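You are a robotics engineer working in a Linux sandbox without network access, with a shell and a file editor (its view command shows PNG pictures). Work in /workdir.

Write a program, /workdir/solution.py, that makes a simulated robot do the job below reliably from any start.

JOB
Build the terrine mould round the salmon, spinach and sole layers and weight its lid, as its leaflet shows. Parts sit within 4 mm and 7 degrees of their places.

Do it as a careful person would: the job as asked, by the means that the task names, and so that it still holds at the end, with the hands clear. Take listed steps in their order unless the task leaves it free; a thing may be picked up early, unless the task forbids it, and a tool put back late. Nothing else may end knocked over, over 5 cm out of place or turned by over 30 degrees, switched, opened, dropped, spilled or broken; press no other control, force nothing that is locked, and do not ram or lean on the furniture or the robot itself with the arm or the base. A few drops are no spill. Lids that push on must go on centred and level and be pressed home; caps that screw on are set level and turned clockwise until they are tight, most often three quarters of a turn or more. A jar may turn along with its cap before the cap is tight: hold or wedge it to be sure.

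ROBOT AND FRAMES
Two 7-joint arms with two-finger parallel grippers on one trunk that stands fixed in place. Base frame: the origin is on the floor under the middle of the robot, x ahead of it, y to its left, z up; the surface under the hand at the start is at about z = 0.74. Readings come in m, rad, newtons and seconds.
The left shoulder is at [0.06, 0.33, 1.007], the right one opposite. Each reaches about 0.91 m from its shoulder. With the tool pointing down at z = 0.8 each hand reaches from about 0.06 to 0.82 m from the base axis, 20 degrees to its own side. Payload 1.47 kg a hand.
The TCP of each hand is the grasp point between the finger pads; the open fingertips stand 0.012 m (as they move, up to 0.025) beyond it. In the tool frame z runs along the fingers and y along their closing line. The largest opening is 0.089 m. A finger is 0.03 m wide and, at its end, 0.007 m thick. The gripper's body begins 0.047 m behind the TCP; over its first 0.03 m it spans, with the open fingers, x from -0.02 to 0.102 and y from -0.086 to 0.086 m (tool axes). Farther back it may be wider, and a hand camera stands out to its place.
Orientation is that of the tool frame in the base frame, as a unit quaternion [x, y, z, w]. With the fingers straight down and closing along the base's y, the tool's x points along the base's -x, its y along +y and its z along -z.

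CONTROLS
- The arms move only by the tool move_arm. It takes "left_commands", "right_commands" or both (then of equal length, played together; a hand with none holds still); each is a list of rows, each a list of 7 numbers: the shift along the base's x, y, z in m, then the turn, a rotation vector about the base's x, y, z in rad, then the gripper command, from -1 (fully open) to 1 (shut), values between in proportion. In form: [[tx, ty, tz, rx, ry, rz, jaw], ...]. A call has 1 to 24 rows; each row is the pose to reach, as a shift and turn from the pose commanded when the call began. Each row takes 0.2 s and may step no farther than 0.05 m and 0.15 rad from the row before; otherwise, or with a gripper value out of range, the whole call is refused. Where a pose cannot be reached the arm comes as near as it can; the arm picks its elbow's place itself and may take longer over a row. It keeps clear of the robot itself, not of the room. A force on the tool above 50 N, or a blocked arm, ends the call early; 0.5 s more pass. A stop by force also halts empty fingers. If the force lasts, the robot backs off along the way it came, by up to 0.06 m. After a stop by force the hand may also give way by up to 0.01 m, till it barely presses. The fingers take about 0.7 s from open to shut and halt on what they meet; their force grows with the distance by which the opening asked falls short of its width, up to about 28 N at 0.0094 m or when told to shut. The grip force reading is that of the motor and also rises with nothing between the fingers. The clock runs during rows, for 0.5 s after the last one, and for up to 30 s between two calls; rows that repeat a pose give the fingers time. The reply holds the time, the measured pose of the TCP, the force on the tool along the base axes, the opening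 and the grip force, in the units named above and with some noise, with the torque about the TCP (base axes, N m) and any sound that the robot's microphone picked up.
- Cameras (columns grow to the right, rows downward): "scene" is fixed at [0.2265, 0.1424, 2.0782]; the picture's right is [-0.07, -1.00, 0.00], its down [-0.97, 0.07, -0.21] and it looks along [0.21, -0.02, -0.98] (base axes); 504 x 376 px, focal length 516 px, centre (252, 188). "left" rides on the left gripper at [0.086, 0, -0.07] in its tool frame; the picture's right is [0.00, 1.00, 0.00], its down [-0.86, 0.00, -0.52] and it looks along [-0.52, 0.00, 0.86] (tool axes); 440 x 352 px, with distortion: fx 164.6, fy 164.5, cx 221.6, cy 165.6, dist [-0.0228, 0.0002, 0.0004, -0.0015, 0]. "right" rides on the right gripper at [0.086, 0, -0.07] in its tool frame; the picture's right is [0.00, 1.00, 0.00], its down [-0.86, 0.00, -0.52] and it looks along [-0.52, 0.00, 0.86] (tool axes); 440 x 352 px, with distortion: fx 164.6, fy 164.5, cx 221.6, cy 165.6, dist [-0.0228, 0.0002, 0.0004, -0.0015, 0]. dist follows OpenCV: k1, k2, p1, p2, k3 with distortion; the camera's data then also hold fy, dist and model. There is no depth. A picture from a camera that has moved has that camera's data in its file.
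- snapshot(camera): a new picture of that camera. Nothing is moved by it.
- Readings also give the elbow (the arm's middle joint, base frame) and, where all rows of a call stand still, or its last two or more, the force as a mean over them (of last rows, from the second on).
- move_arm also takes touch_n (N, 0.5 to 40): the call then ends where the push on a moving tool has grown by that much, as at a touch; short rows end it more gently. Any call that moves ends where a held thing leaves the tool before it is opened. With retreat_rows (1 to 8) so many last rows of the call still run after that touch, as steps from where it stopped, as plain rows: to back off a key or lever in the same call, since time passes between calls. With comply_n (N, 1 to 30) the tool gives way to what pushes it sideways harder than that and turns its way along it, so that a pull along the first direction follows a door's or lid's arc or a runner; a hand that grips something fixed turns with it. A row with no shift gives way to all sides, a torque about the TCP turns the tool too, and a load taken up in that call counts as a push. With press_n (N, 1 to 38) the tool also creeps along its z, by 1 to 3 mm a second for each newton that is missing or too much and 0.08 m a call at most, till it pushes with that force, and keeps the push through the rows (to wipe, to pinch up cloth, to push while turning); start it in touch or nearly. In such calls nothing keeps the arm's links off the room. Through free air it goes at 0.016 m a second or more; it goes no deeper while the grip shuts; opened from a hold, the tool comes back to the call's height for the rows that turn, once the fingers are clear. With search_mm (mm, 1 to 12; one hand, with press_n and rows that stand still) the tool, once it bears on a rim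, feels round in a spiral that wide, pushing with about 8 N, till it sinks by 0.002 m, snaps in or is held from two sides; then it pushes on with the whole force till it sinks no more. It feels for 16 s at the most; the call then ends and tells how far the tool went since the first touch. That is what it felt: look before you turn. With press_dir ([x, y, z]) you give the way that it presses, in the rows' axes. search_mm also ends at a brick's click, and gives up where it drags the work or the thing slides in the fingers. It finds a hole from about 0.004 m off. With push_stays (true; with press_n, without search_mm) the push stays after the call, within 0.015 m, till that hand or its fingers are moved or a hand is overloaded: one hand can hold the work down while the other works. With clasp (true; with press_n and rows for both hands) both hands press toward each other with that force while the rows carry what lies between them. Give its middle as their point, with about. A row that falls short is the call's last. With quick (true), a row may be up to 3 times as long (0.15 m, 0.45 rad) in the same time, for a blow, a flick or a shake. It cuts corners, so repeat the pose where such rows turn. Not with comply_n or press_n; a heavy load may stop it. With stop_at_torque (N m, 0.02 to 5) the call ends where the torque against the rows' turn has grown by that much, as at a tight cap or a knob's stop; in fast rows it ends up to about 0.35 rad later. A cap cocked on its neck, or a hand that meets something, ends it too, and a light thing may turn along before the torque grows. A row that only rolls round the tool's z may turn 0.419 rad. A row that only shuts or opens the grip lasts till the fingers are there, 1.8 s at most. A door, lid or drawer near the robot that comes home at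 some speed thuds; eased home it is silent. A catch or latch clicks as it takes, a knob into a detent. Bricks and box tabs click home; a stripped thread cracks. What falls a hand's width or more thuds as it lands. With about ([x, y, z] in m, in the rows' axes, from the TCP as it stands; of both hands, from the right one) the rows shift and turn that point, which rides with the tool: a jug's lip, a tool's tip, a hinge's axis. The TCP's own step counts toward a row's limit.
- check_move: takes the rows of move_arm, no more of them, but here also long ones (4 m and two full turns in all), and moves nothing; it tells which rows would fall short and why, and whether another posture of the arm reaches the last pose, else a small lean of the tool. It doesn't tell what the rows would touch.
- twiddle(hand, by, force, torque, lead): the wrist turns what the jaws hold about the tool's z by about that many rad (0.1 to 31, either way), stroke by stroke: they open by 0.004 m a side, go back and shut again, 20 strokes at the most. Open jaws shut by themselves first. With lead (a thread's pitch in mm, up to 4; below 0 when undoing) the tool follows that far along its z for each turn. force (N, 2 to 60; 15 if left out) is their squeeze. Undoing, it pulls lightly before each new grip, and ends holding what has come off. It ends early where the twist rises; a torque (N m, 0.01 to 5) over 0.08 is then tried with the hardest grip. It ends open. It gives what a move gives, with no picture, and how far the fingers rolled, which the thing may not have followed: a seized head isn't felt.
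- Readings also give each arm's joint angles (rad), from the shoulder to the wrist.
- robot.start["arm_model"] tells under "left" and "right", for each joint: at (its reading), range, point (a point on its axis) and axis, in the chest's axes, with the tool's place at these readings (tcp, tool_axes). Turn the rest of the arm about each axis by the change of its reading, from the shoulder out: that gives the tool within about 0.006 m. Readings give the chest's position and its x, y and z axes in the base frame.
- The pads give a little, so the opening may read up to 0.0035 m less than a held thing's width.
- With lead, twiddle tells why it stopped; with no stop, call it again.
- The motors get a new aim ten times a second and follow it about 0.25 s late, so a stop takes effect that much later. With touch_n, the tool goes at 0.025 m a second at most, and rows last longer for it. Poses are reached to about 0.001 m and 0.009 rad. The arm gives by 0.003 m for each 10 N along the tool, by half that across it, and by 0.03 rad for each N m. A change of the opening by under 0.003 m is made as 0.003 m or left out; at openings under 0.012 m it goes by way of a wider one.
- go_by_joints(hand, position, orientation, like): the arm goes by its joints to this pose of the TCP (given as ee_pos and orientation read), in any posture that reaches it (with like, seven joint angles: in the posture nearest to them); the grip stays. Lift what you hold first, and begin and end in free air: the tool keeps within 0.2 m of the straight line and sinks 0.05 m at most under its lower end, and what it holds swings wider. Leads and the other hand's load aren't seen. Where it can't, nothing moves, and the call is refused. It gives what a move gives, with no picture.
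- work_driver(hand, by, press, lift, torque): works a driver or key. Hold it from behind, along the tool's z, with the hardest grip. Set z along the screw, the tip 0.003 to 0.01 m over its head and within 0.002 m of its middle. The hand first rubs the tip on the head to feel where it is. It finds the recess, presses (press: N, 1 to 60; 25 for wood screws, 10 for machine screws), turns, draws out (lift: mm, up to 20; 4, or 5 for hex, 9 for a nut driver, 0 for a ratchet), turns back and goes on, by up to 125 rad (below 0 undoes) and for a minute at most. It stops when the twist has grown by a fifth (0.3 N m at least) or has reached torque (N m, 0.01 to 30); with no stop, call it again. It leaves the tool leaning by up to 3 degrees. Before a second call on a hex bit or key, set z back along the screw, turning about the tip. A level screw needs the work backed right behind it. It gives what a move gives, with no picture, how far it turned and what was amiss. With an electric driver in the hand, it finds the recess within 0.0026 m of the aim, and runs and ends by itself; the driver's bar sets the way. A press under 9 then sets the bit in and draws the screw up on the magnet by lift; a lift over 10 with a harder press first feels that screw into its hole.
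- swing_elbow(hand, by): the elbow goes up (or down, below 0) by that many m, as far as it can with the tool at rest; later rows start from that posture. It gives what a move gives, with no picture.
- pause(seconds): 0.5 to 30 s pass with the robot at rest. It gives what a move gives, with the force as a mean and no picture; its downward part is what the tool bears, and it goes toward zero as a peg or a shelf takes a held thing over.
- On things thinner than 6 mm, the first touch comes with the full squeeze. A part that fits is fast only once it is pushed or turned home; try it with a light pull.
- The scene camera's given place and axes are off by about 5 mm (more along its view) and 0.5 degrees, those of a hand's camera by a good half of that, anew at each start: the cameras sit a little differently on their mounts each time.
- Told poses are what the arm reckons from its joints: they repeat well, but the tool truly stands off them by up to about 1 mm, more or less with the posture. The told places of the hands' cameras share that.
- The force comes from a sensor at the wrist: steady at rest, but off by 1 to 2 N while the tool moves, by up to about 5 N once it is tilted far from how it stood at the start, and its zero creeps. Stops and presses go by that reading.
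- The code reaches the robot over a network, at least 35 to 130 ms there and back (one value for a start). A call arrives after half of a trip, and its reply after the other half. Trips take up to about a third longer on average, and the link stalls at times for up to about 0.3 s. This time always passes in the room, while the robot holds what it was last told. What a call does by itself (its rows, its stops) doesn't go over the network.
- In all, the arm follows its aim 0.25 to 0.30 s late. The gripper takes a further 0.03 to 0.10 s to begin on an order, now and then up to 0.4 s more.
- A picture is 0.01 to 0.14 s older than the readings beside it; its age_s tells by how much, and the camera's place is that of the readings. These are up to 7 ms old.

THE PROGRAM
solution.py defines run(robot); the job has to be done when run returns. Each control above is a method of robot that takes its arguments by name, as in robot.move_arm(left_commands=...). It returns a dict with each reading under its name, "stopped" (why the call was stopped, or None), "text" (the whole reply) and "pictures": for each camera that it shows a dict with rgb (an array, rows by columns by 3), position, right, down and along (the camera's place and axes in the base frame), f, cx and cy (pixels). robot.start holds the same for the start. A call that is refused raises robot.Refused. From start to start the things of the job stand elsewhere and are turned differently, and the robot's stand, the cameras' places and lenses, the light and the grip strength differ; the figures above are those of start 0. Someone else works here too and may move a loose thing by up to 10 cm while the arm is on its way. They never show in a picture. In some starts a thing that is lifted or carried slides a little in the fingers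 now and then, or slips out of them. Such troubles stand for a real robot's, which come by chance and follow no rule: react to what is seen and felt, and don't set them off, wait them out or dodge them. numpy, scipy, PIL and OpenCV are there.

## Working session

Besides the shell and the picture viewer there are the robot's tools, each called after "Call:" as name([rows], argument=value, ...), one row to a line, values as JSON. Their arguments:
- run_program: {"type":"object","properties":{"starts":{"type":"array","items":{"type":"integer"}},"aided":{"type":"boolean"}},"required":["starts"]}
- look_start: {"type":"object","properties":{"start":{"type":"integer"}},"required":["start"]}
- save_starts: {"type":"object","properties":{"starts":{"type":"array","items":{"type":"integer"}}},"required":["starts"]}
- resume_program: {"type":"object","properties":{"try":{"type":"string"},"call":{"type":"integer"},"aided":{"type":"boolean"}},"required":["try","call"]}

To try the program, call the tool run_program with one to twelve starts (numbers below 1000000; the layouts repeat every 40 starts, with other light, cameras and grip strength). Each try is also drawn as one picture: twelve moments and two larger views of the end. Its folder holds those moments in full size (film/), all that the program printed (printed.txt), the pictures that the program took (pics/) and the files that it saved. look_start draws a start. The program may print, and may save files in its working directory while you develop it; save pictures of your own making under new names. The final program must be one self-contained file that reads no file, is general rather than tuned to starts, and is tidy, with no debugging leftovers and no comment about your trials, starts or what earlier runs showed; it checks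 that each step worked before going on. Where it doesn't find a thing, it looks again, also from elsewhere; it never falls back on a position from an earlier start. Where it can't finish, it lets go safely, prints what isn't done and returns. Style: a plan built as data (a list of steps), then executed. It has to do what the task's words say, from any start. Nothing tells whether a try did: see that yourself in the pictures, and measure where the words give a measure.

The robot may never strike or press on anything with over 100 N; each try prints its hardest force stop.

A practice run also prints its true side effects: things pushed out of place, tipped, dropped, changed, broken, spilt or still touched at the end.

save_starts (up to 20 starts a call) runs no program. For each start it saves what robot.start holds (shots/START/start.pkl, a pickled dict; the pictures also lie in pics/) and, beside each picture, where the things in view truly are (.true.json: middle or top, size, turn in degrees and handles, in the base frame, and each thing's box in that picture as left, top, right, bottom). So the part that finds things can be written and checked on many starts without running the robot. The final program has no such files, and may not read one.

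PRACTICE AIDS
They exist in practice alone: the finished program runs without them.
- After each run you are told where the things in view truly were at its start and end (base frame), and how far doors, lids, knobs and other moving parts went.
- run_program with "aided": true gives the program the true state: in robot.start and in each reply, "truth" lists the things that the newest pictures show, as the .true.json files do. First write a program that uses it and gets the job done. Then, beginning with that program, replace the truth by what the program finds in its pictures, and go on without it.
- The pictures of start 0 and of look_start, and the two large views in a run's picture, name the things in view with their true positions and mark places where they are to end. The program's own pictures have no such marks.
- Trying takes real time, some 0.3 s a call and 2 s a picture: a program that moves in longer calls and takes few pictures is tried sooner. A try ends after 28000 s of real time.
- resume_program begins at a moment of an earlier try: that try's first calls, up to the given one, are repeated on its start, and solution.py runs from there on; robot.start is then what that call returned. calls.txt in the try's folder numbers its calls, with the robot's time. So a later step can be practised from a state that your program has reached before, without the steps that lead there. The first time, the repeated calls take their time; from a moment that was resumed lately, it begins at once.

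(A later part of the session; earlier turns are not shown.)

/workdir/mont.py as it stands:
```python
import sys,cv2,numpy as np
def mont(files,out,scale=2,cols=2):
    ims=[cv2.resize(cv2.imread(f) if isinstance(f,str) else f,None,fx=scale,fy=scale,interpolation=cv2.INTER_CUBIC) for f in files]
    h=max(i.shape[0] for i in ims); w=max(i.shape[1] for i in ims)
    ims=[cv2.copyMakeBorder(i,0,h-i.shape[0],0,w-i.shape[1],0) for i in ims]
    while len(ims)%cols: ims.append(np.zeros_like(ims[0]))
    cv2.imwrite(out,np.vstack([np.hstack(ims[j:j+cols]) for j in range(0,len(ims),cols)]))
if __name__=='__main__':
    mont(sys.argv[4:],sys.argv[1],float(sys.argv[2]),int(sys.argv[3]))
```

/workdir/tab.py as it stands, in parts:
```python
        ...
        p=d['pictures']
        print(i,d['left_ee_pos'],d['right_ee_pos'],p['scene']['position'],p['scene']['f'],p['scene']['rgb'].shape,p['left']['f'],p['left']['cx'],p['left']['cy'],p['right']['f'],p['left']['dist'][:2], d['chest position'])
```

View /workdir/v/e0.png

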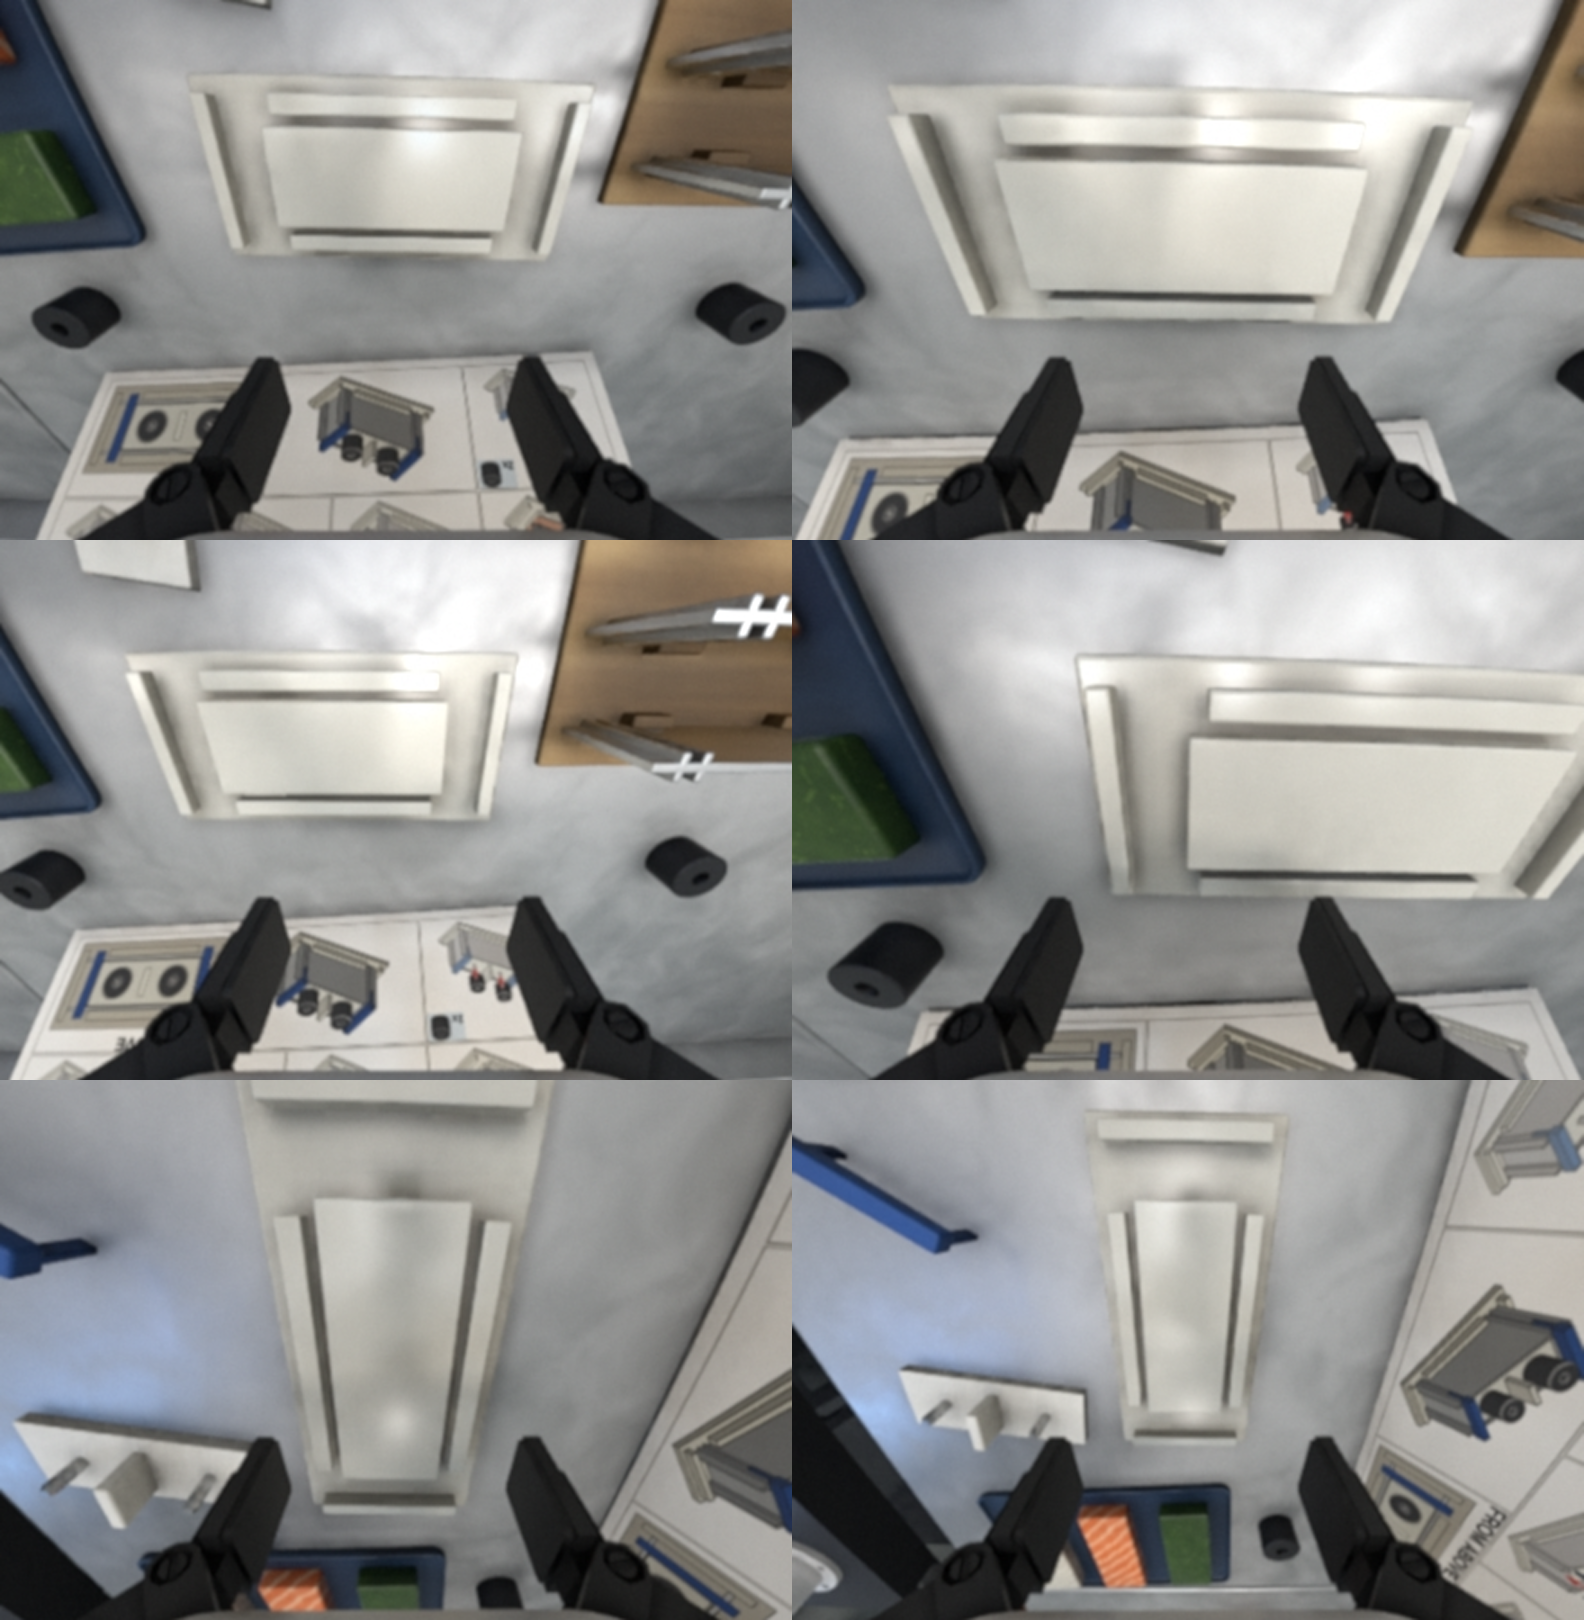

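View /workdir/v/e1.png

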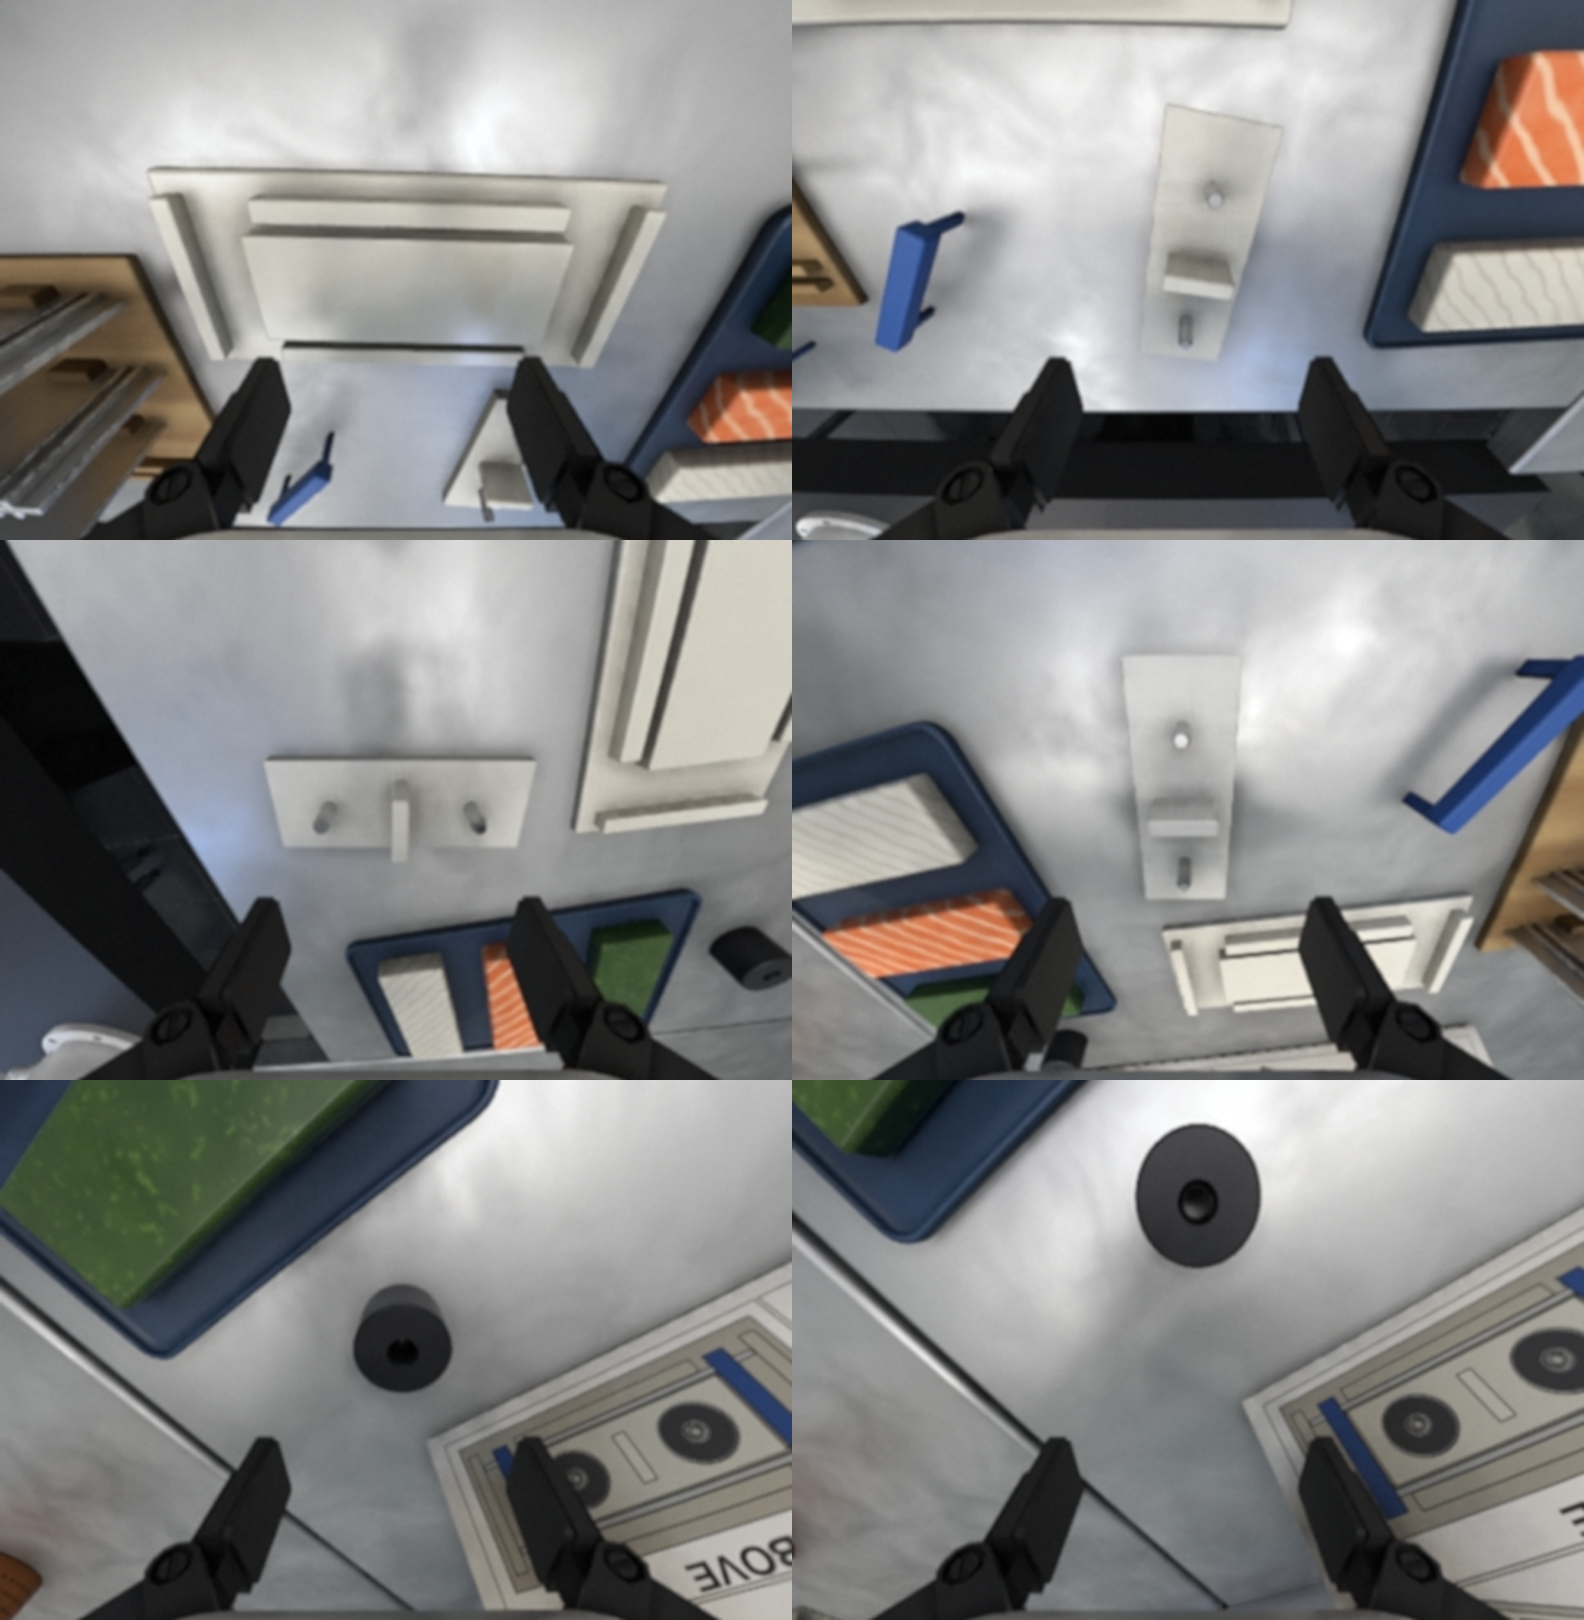

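View /workdir/v/e2.png

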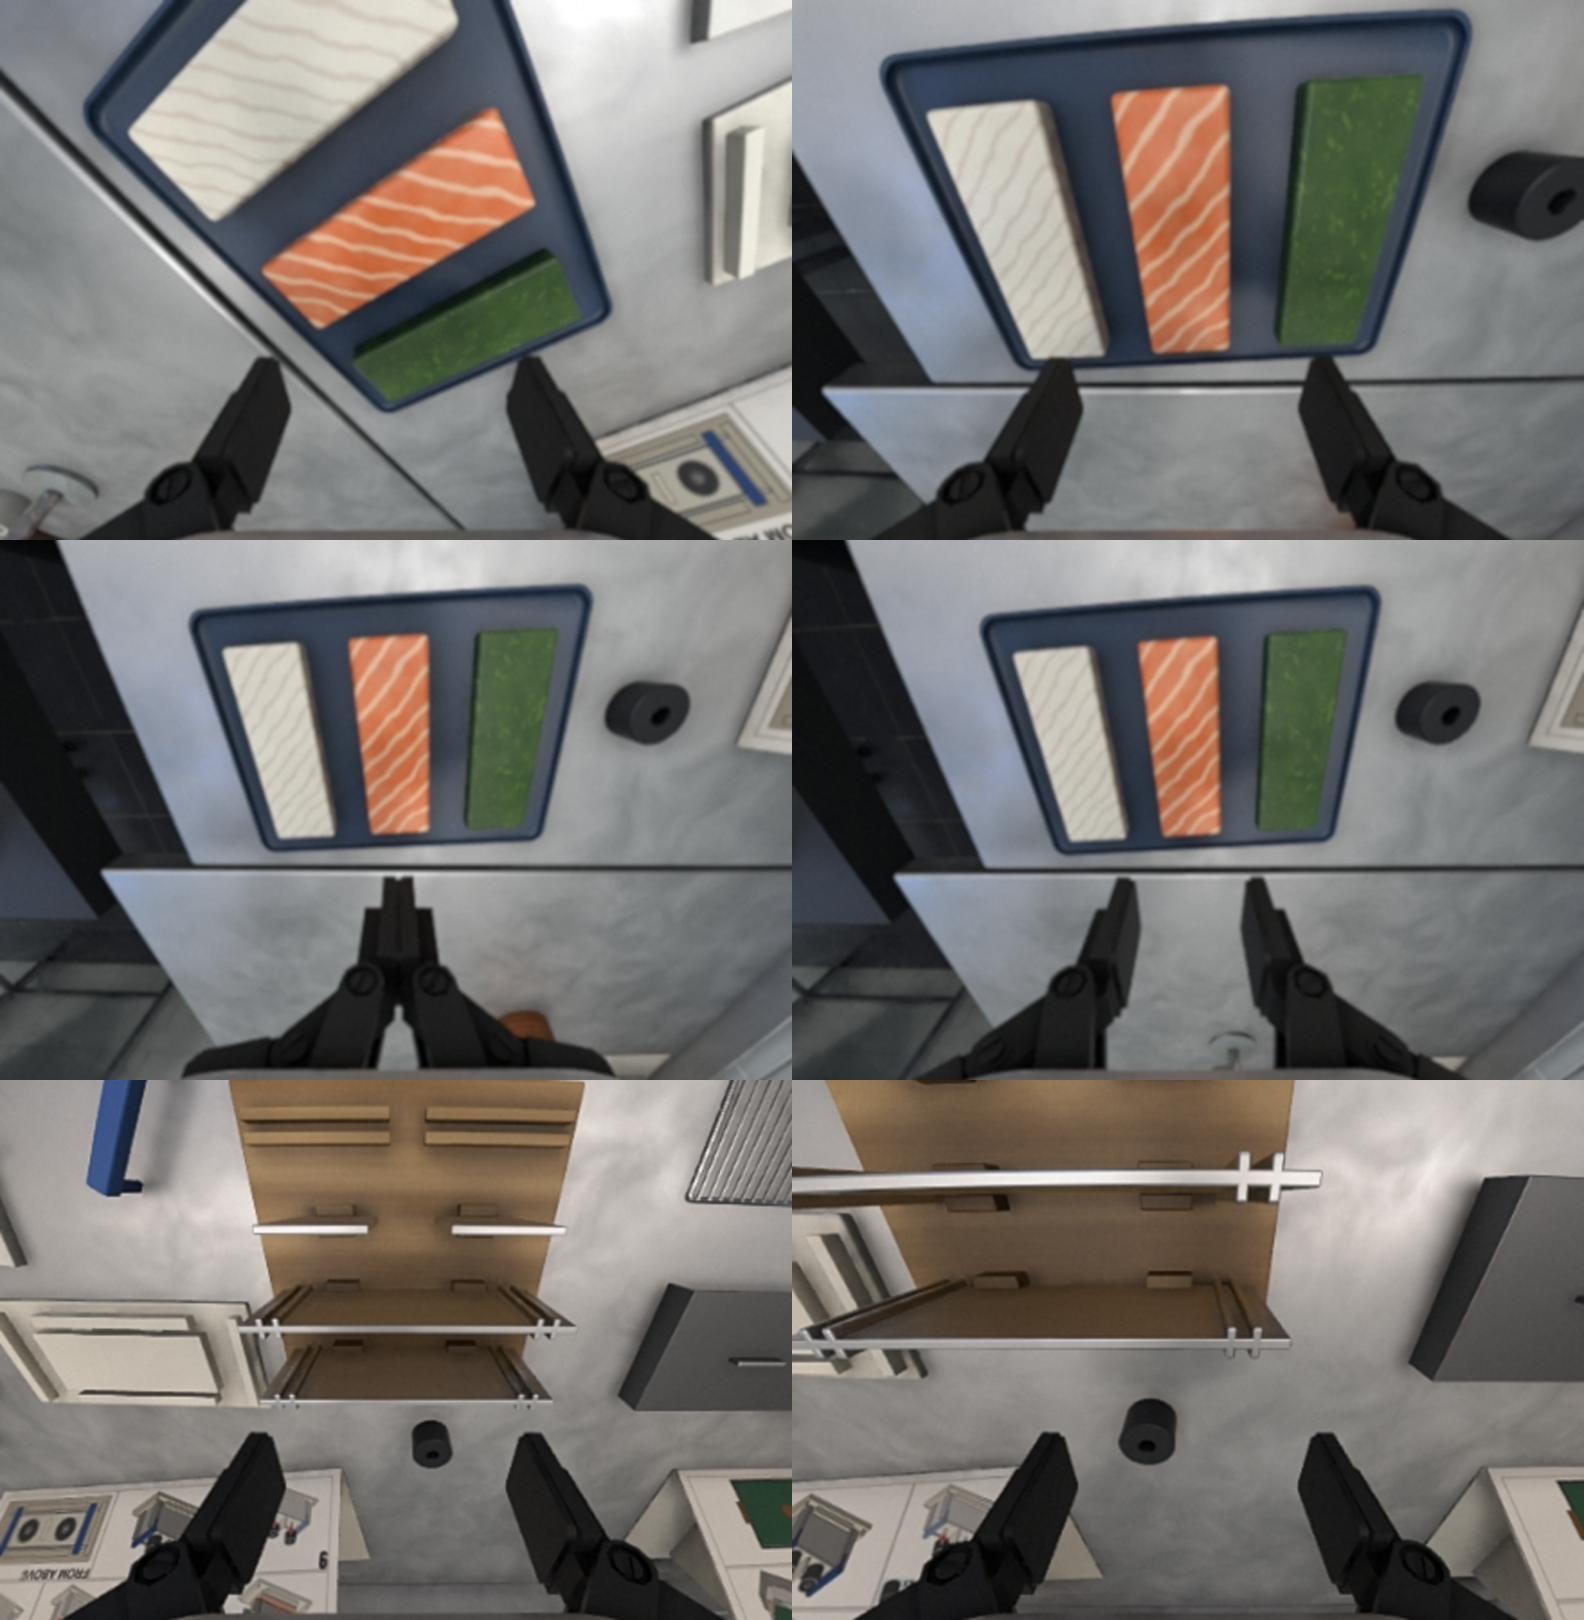

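View /workdir/v/e3.png

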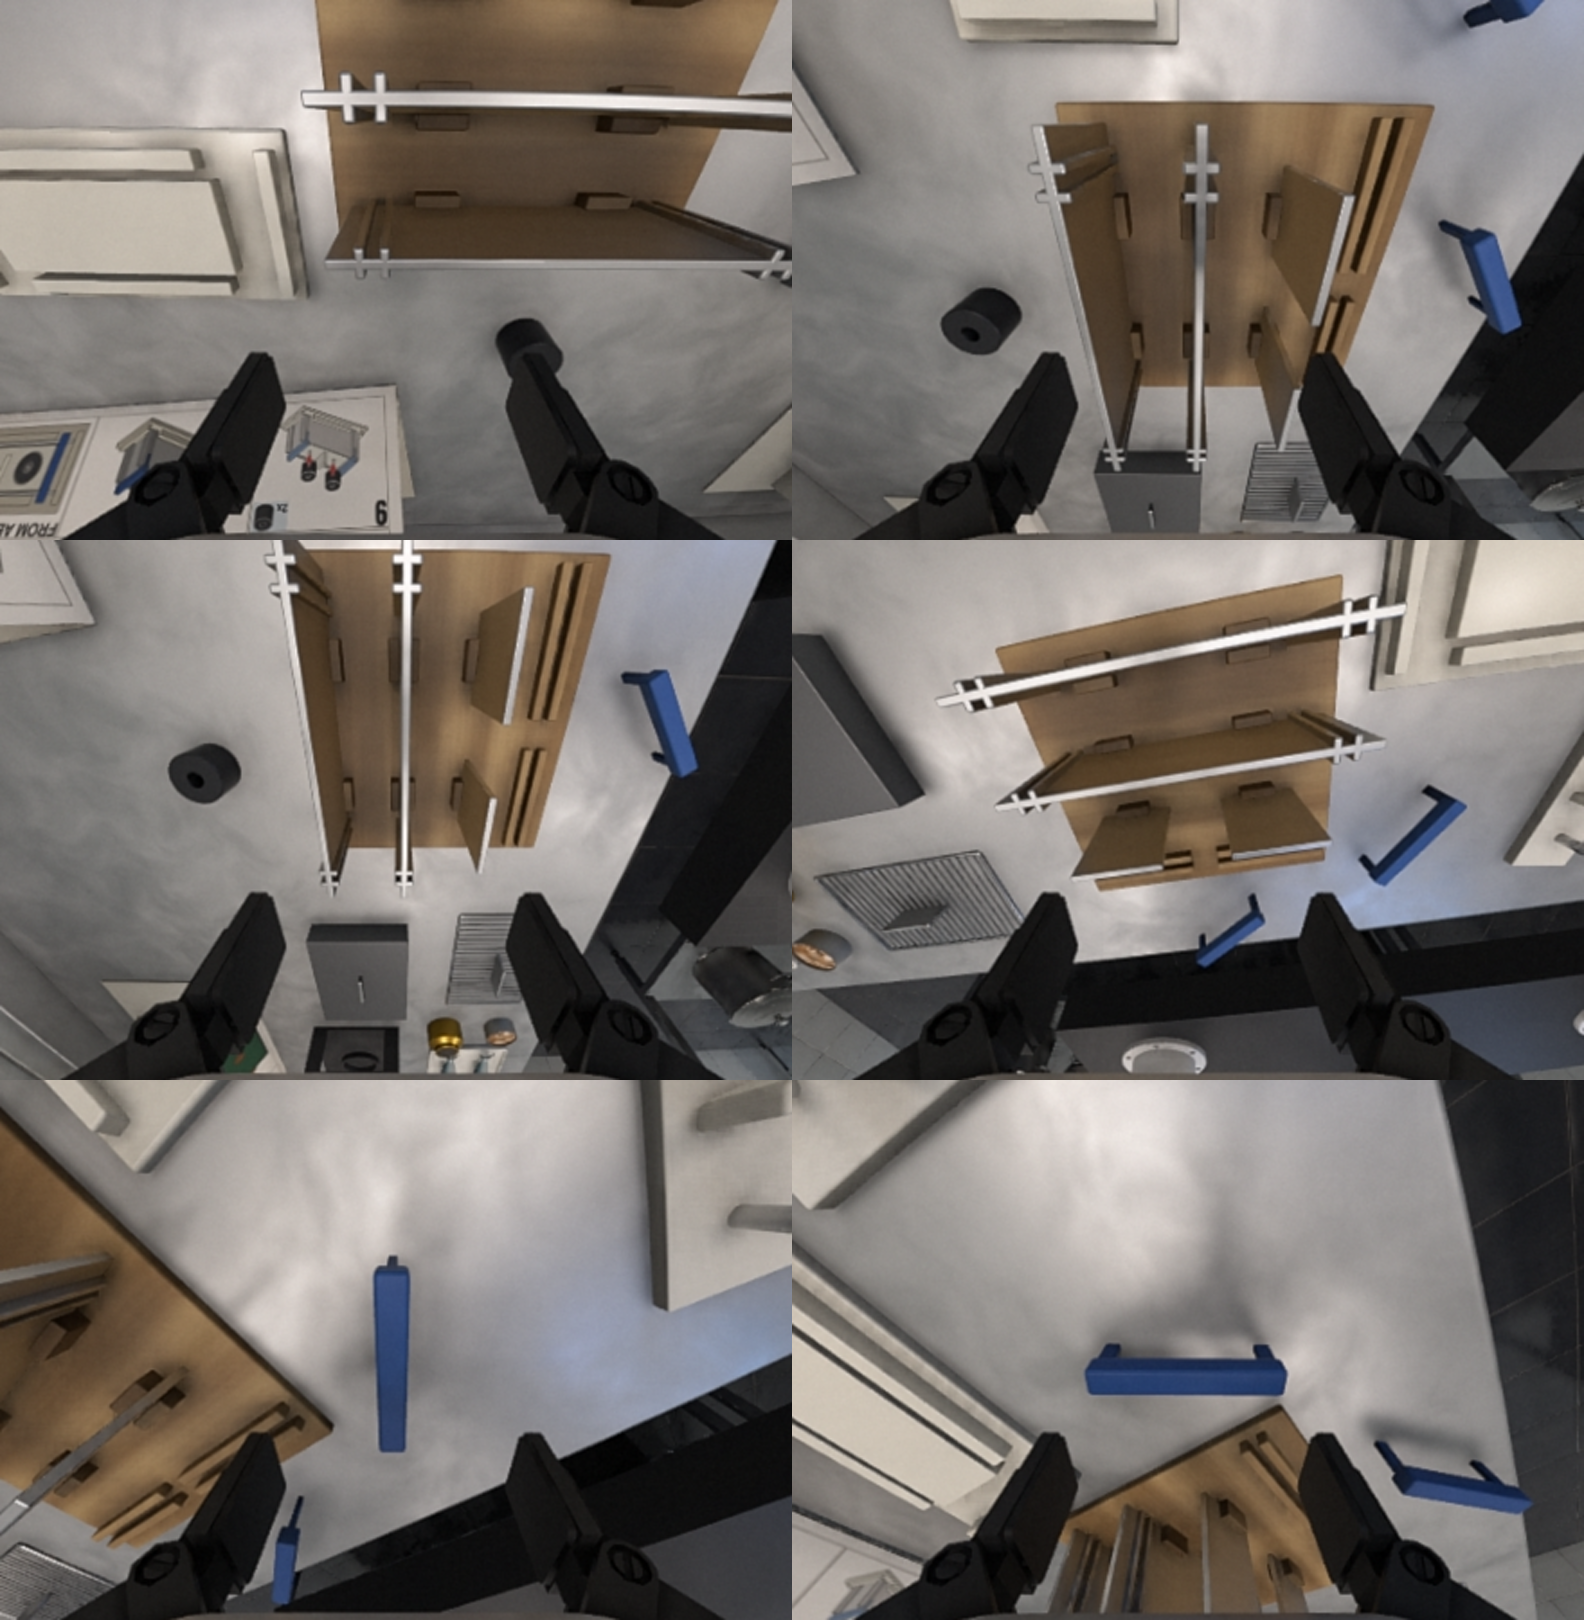

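View /workdir/v/e4.png

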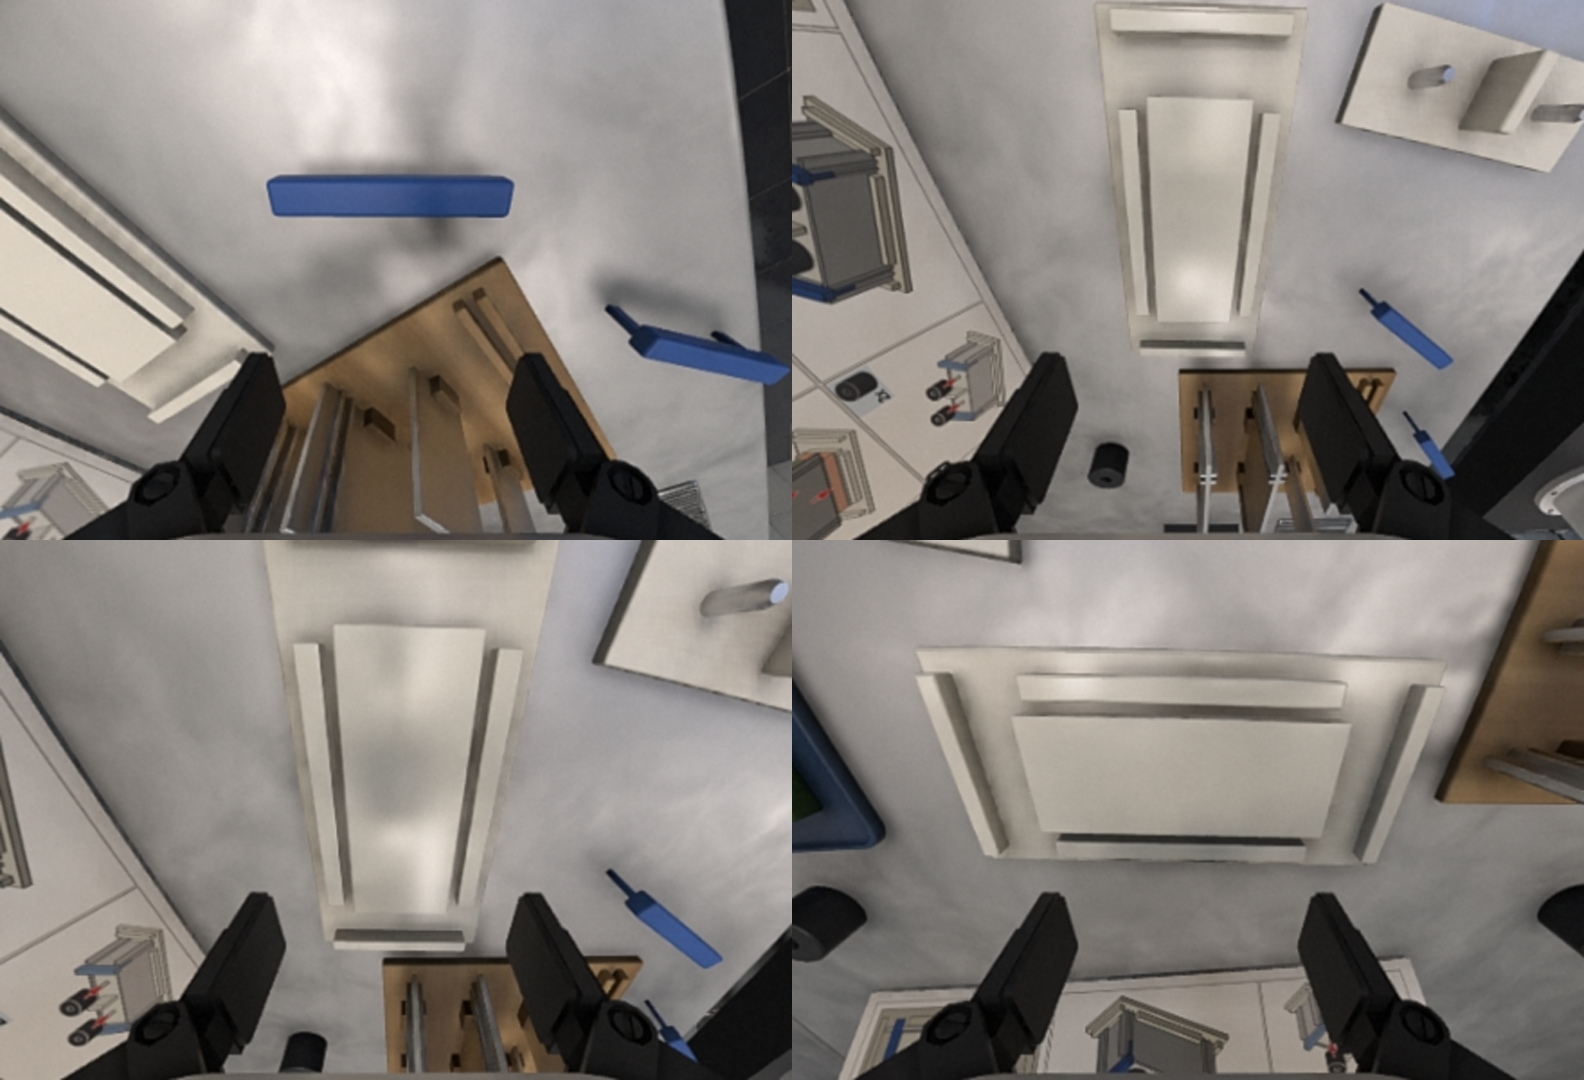

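```bash
cd /workdir; cat > dims.py <<'E'
import numpy as np, cv2, pickle
from scipy.spatial.transform import Rotation as Rot
from scipy.ndimage import map_coordinates, gaussian_filter1d
from mont import mont
def rot(w): return Rot.from_rotvec(w).as_matrix()
class View:
    def __init__(s,pic,hand,width=0.0888):
        s.pic=pic; s.hand=hand; s.img=pic['rgb'].astype(np.float32)
        s.R0=np.array([pic['right'],pic['down'],pic['along']]).T; s.p0=np.array(pic['position'])
        u,_,vt=np.linalg.svd(s.R0); s.R0=u@vt
        s.set(np.zeros(6))
        m=np.ones(s.img.shape[:2],np.uint8); m[280:]=0
        dark=(cv2.GaussianBlur(s.img.max(2),(0,0),1)<50).astype(np.uint8); dark[:180]=0
        m[cv2.dilate(dark,np.ones((9,9),np.uint8))>0]=0
        m[:4]=0;m[:,:4]=0;m[:,-4:]=0
        s.mask=m
    def set(s,c):
        s.R=s.R0@rot(c[3:]*1e-3); s.p=s.p0+s.R0@c[:3]*1e-3
    def proj(s,P):
        q=(P-s.p)@s.R; x=q[:,0]/q[:,2]; y=q[:,1]/q[:,2]; k=s.pic['dist']; r=x*x+y*y
        g=1+k[0]*r+k[1]*r*r
        xd=x*g+2*k[2]*x*y+k[3]*(r+2*x*x); yd=y*g+k[2]*(r+2*y*y)+2*k[3]*x*y
        uv=np.stack([s.pic['f']*xd+s.pic['cx']-PO,s.pic['fy']*yd+s.pic['cy']-PO],1)
        uv[(q[:,2]<0.01)|(r>4)]=-100
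        return uv
PO=0.5
def edges(boxes,counts=None):
    C=[];N1=[];N2=[];T=[];RR=[];cnt=[];I=np.eye(3);j=0
    for b in boxes:
        lo=np.array(b[0:6:2],float);hi=np.array(b[1:6:2],float);r=b[6]
        for a in range(3):
            u,v=(a+1)%3,(a+2)%3
            n=counts[j] if counts else max(1,int((hi[a]-lo[a]-2)/2.5)); j+=1; cnt.append(n)
            t=lo[a]+1+(np.arange(n)+.5)/n*(hi[a]-lo[a]-2)
            for su in(0,1):
                for sv in(0,1):
                    c=np.zeros((n,3));c[:,a]=t;c[:,u]=hi[u]-r if su else lo[u]+r;c[:,v]=hi[v]-r if sv else lo[v]+r
                    C.append(c);N1.append(np.tile(I[u]*(2*su-1),(n,1)));N2.append(np.tile(I[v]*(2*sv-1),(n,1)));T.append(np.tile(I[a],(n,1)));RR.append(np.full(n,r))
    return np.vstack(C),np.vstack(N1),np.vstack(N2),np.vstack(T),np.hstack(RR),cnt
def points(E,cam):
    C,N1,N2,T,r,_=E; v=cam-C; s1=(v*N1).sum(1); s2=(v*N2).sum(1)
    a=np.where(s2<0,-s2,np.where(s1<0,s2,1)); b=np.where(s1<0,-s1,np.where(s2<0,s1,1))
    d=N1*a[:,None]+N2*b[:,None]; d/=np.linalg.norm(d,axis=1)[:,None]+1e-12
    return C+d*r[:,None],(s1>0)|(s2>0),C+(N1+N2)*r[:,None]
def hidden(P,cam,boxes):
    d=cam-P; h=np.zeros(len(P),bool)
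    for b in boxes:
        lo=np.array(b[0:6:2])+.05;hi=np.array(b[1:6:2])-.05
        with np.errstate(all='ignore'):
            t0=(lo-P)/d;t1=(hi-P)/d
        a=np.minimum(t0,t1).max(1);z=np.maximum(t0,t1).min(1)
        h|=(a<z)&(z>0)&(a<1)
    return h
def search(view,uv,nrm,R):
    s=np.arange(-R-2,R+2.01,.25); tg=np.stack([-nrm[:,1],nrm[:,0]],1); prof=0
    for k in(-1.5,-.5,.5,1.5):
        q=(uv[:,None]+nrm[:,None]*s[None,:,None]+tg[:,None]*k).astype(np.float32)
        prof=prof+cv2.remap(view.img,q[...,0],q[...,1],cv2.INTER_CUBIC,borderMode=cv2.BORDER_REPLICATE)/4
    g=np.linalg.norm(gaussian_filter1d(prof,2.5,axis=1,order=1),axis=2)*4
    pk=(g[:,1:-1]>g[:,:-2])&(g[:,1:-1]>=g[:,2:])&(abs(s[1:-1])<=R)
    sc=np.where(pk,g[:,1:-1]*np.exp(-.5*(s[1:-1]/(R*.5))**2),0); i=sc.argmax(1)+1; k=np.arange(len(uv))
    a,b,c=g[k,i-1],g[k,i],g[k,i+1]
    off=s[i]+.25*.5*(a-c)/np.minimum(a-2*b+c,-1e-6)
    return off,np.where(sc.max(1)>0,b,0)
def fit(groups,par,free,Rs=(6,5,4,3,2.5,2,2,2),out=None,prior={}):
    """groups: (boxes_fn(par), pose_fn(par)->(R,t mm), views)"""
    def setc(p,v,i): v.set(np.array([p.get(f'{v.hand}{k}',0.) for k in range(6)])); v.p=v.p+np.array([p.get(f'o{v.id}_{k}',0.) for k in range(3)])*1e-3
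    def uvs(p,sel=None,cnts=None):
        res=[];j=0
        for gi,(bf,pf,views) in enumerate(groups):
            B=bf(p);E=edges(B,cnts[gi] if cnts else None);Rm,t=pf(p)
            for v in views:
                setc(p,v,0);cam=(v.p*1e3-t)@Rm
                Ev=E if sel is None else tuple(x[sel[j]] for x in E[:5])+(0,)
                P,vis,Q=points(Ev,cam); uv=v.proj((P@Rm.T+t)*1e-3)
                if sel is None:
                    u2=v.proj(((P+E[3]*.1)@Rm.T+t)*1e-3)-uv; L=np.linalg.norm(u2,axis=1)+1e-9;u2/=L[:,None]
                    iu=np.clip(uv.round().astype(int),0,[439,351])
                    ok=vis&~hidden(Q,cam,B)&(v.mask[iu[:,1],iu[:,0]]>0)&(L>0.03)
                    res.append((v,np.where(ok)[0],uv[ok],np.stack([-u2[ok,1],u2[ok,0]],1),gi,E[5]))
                else: res.append(uv)
                j+=1
        return res
    for R in Rs:
        M=uvs(par);sel=[m[1] for m in M];cnts={m[4]:m[5] for m in M}
        O=[search(m[0],m[2],m[3],R) if len(m[1]) else (np.zeros(0),np.zeros(0)) for m in M]
        off=np.hstack([o[0] for o in O]);st=np.hstack([o[1] for o in O]);uv0=np.vstack([m[2] for m in M]);N=np.vstack([m[3] for m in M])
        J=np.stack([((np.vstack(uvs({**par,k:par.get(k,0.)+.01},sel,cnts))-uv0)*N).sum(1)/.01 for k in free],1)
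        J[abs(J)>100]=0
        x=np.zeros(len(free));w0=np.clip((st-3)/10,0,1)
        pr=np.array([1/prior.get(k,30)**2 for k in free]);cur=np.array([par.get(k,0.) if k in prior else 0 for k in free])
        for it in range(8):
            r=off-J@x;w=w0/(1+(r/(R*.2))**2)**2/4
            H=J.T@(J*w[:,None])+np.diag(pr);x=np.linalg.solve(H,J.T@(w*off)-pr*cur)
        for k,d in zip(free,x): par[k]=par.get(k,0.)+d
    sd=np.sqrt(np.diag(np.linalg.inv(H)))
    print('med',np.median(abs(r[w0>.5])).round(3),'n',(w0>.5).sum(),' '.join(f'{k}={par[k]:.2f}({s:.2f})' for k,s in zip(free,sd) if k[0]!='o'))
    if out:
        ims={}
        for m in uvs(par):
            if id(m[0]) not in ims: ims[id(m[0])]=cv2.resize(m[0].pic['rgb'][:240,:,::-1],None,fx=4,fy=4,interpolation=cv2.INTER_CUBIC)
            for u in m[2]: cv2.circle(ims[id(m[0])],tuple(((u+.5)*4-.5).round().astype(int)),1,(0,0,255),-1)
        for k,im in enumerate(ims.values()): cv2.imwrite(f'v/{out}{k}.png',im)
    return par
S=pickle.load(open('runs/005_start6/shots.pkl','rb'))
V=[View(s[2],s[1]) for s in S]
for i,v in enumerate(V): v.id=i
def planar(n,z=740): return lambda p:(rot([0,0,np.radians(p[n+'a'])]),np.array([p[n+'x'],p[n+'y'],z+p.get(n+'z',0)]))
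def base(p):
    r=p['r']
    B=[(-105,105,-50,50,0,p['ph'],r),(-p['pl'],p['pl'],-p['pw'],p['pw'],p['ph']-2,18,r)]
    for s in(1,-1):
        B.append((-p['rl'],p['rl'],*sorted((s*p['ri'],s*p['ro'])),p['ph']-2,p['rh'],r))
        B.append((*sorted((s*p['si'],s*p['so'])),-p['sw'],p['sw'],p['ph']-2,p['sh'],r))
    return B
E
cat > d1.py <<'E'
from dims import *
par=dict(bx=577,by=-14,ba=-91,ph=6,pl=67,pw=25,rl=62,ri=32,ro=40,rh=18,si=93,so=101,sw=40,sh=18,r=.5)
vs=[V[i] for i in (0,1,2,3,4,5,6,25,26,27)]
g=[(base,planar('b'),vs)]
cam=[f'{h}{k}' for h in('left','right') for k in range(6)]
prior={k:(3 if int(k[-1])<3 else 5) for k in cam}
fit(g,par,['bx','by','ba']+cam,prior=prior,Rs=(8,6,5,4))
D=['ph','pl','pw','rl','ri','ro','rh','si','so','sw','sh']
fit(g,par,['bx','by','ba']+cam+D,prior=prior,out='o')
off=[f'o{v.id}_{k}' for v in vs for k in range(3)];prior.update({k:.5 for k in off})
fit(g,par,['bx','by','ba']+cam+D+off,prior=prior,out='o',Rs=(2,2,2))
print(np.round([par[k] for k in off],2).reshape(-1,3))
pickle.dump(par,open('par1.pkl','wb'))
E
time python3 d1.py
```

```text
med 0.834 n 6330 bx=575.77(0.06) by=-14.06(0.08) ba=-91.45(0.10) left0=0.22(0.45) left1=1.30(0.37) left2=-1.33(0.16) left3=3.74(2.21) left4=1.66(2.48) left5=1.92(2.17) right0=0.56(0.29) right1=-1.12(0.23) right2=-3.77(0.10) right3=2.66(1.44) right4=-4.35(1.56) right5=6.30(1.41)
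med 0.225 n 6193 bx=575.92(0.05) by=-14.15(0.07) ba=-91.47(0.09) left0=0.08(0.40) left1=1.06(0.38) left2=0.64(0.29) left3=3.20(2.50) left4=1.83(2.29) left5=1.96(1.99) right0=0.37(0.23) right1=-1.95(0.22) right2=-2.38(0.24) right3=1.89(1.39) right4=-2.48(1.37) right5=5.17(1.20) ph=6.47(0.35) pl=67.18(0.17) pw=26.44(0.08) rl=61.67(0.24) ri=31.49(0.08) ro=40.73(0.10) rh=17.48(0.25) si=91.65(0.16) so=99.59(0.19) sw=40.56(0.20) sh=17.84(0.30)
med 0.188 n 6206 bx=575.86(0.21) by=-14.10(0.21) ba=-91.31(0.18) left0=0.31(0.64) left1=0.35(0.62) left2=0.51(0.46) left3=1.61(2.93) left4=1.39(3.17) left5=-0.42(3.13) right0=0.35(0.43) right1=-1.94(0.38) right2=-2.19(0.35) right3=2.48(2.05) right4=-1.62(2.28) right5=2.60(2.82) ph=6.46(0.37) pl=67.06(0.18) pw=26.42(0.08) rl=61.54(0.24) ri=31.45(0.09) ro=40.68(0.10) rh=17.47(0.25) si=91.50(0.22) so=99.41(0.24) sw=40.55(0.20) sh=17.81(0.31)
[[-0.04  0.1  -0.13]
 [-0.11  0.04 -0.19]
 [-0.15 -0.08 -0.05]
 [ 0.15  0.23  0.11]
 [-0.21  0.02  0.09]
 [-0.    0.01  0.17]
 [-0.11  0.06  0.03]
 [-0.11 -0.28 -0.09]
 [ 0.15 -0.15  0.05]
 [ 0.45  0.05  0.04]]
real	0m7.478s
user	0m8.227s
sys	0m0.456s
```

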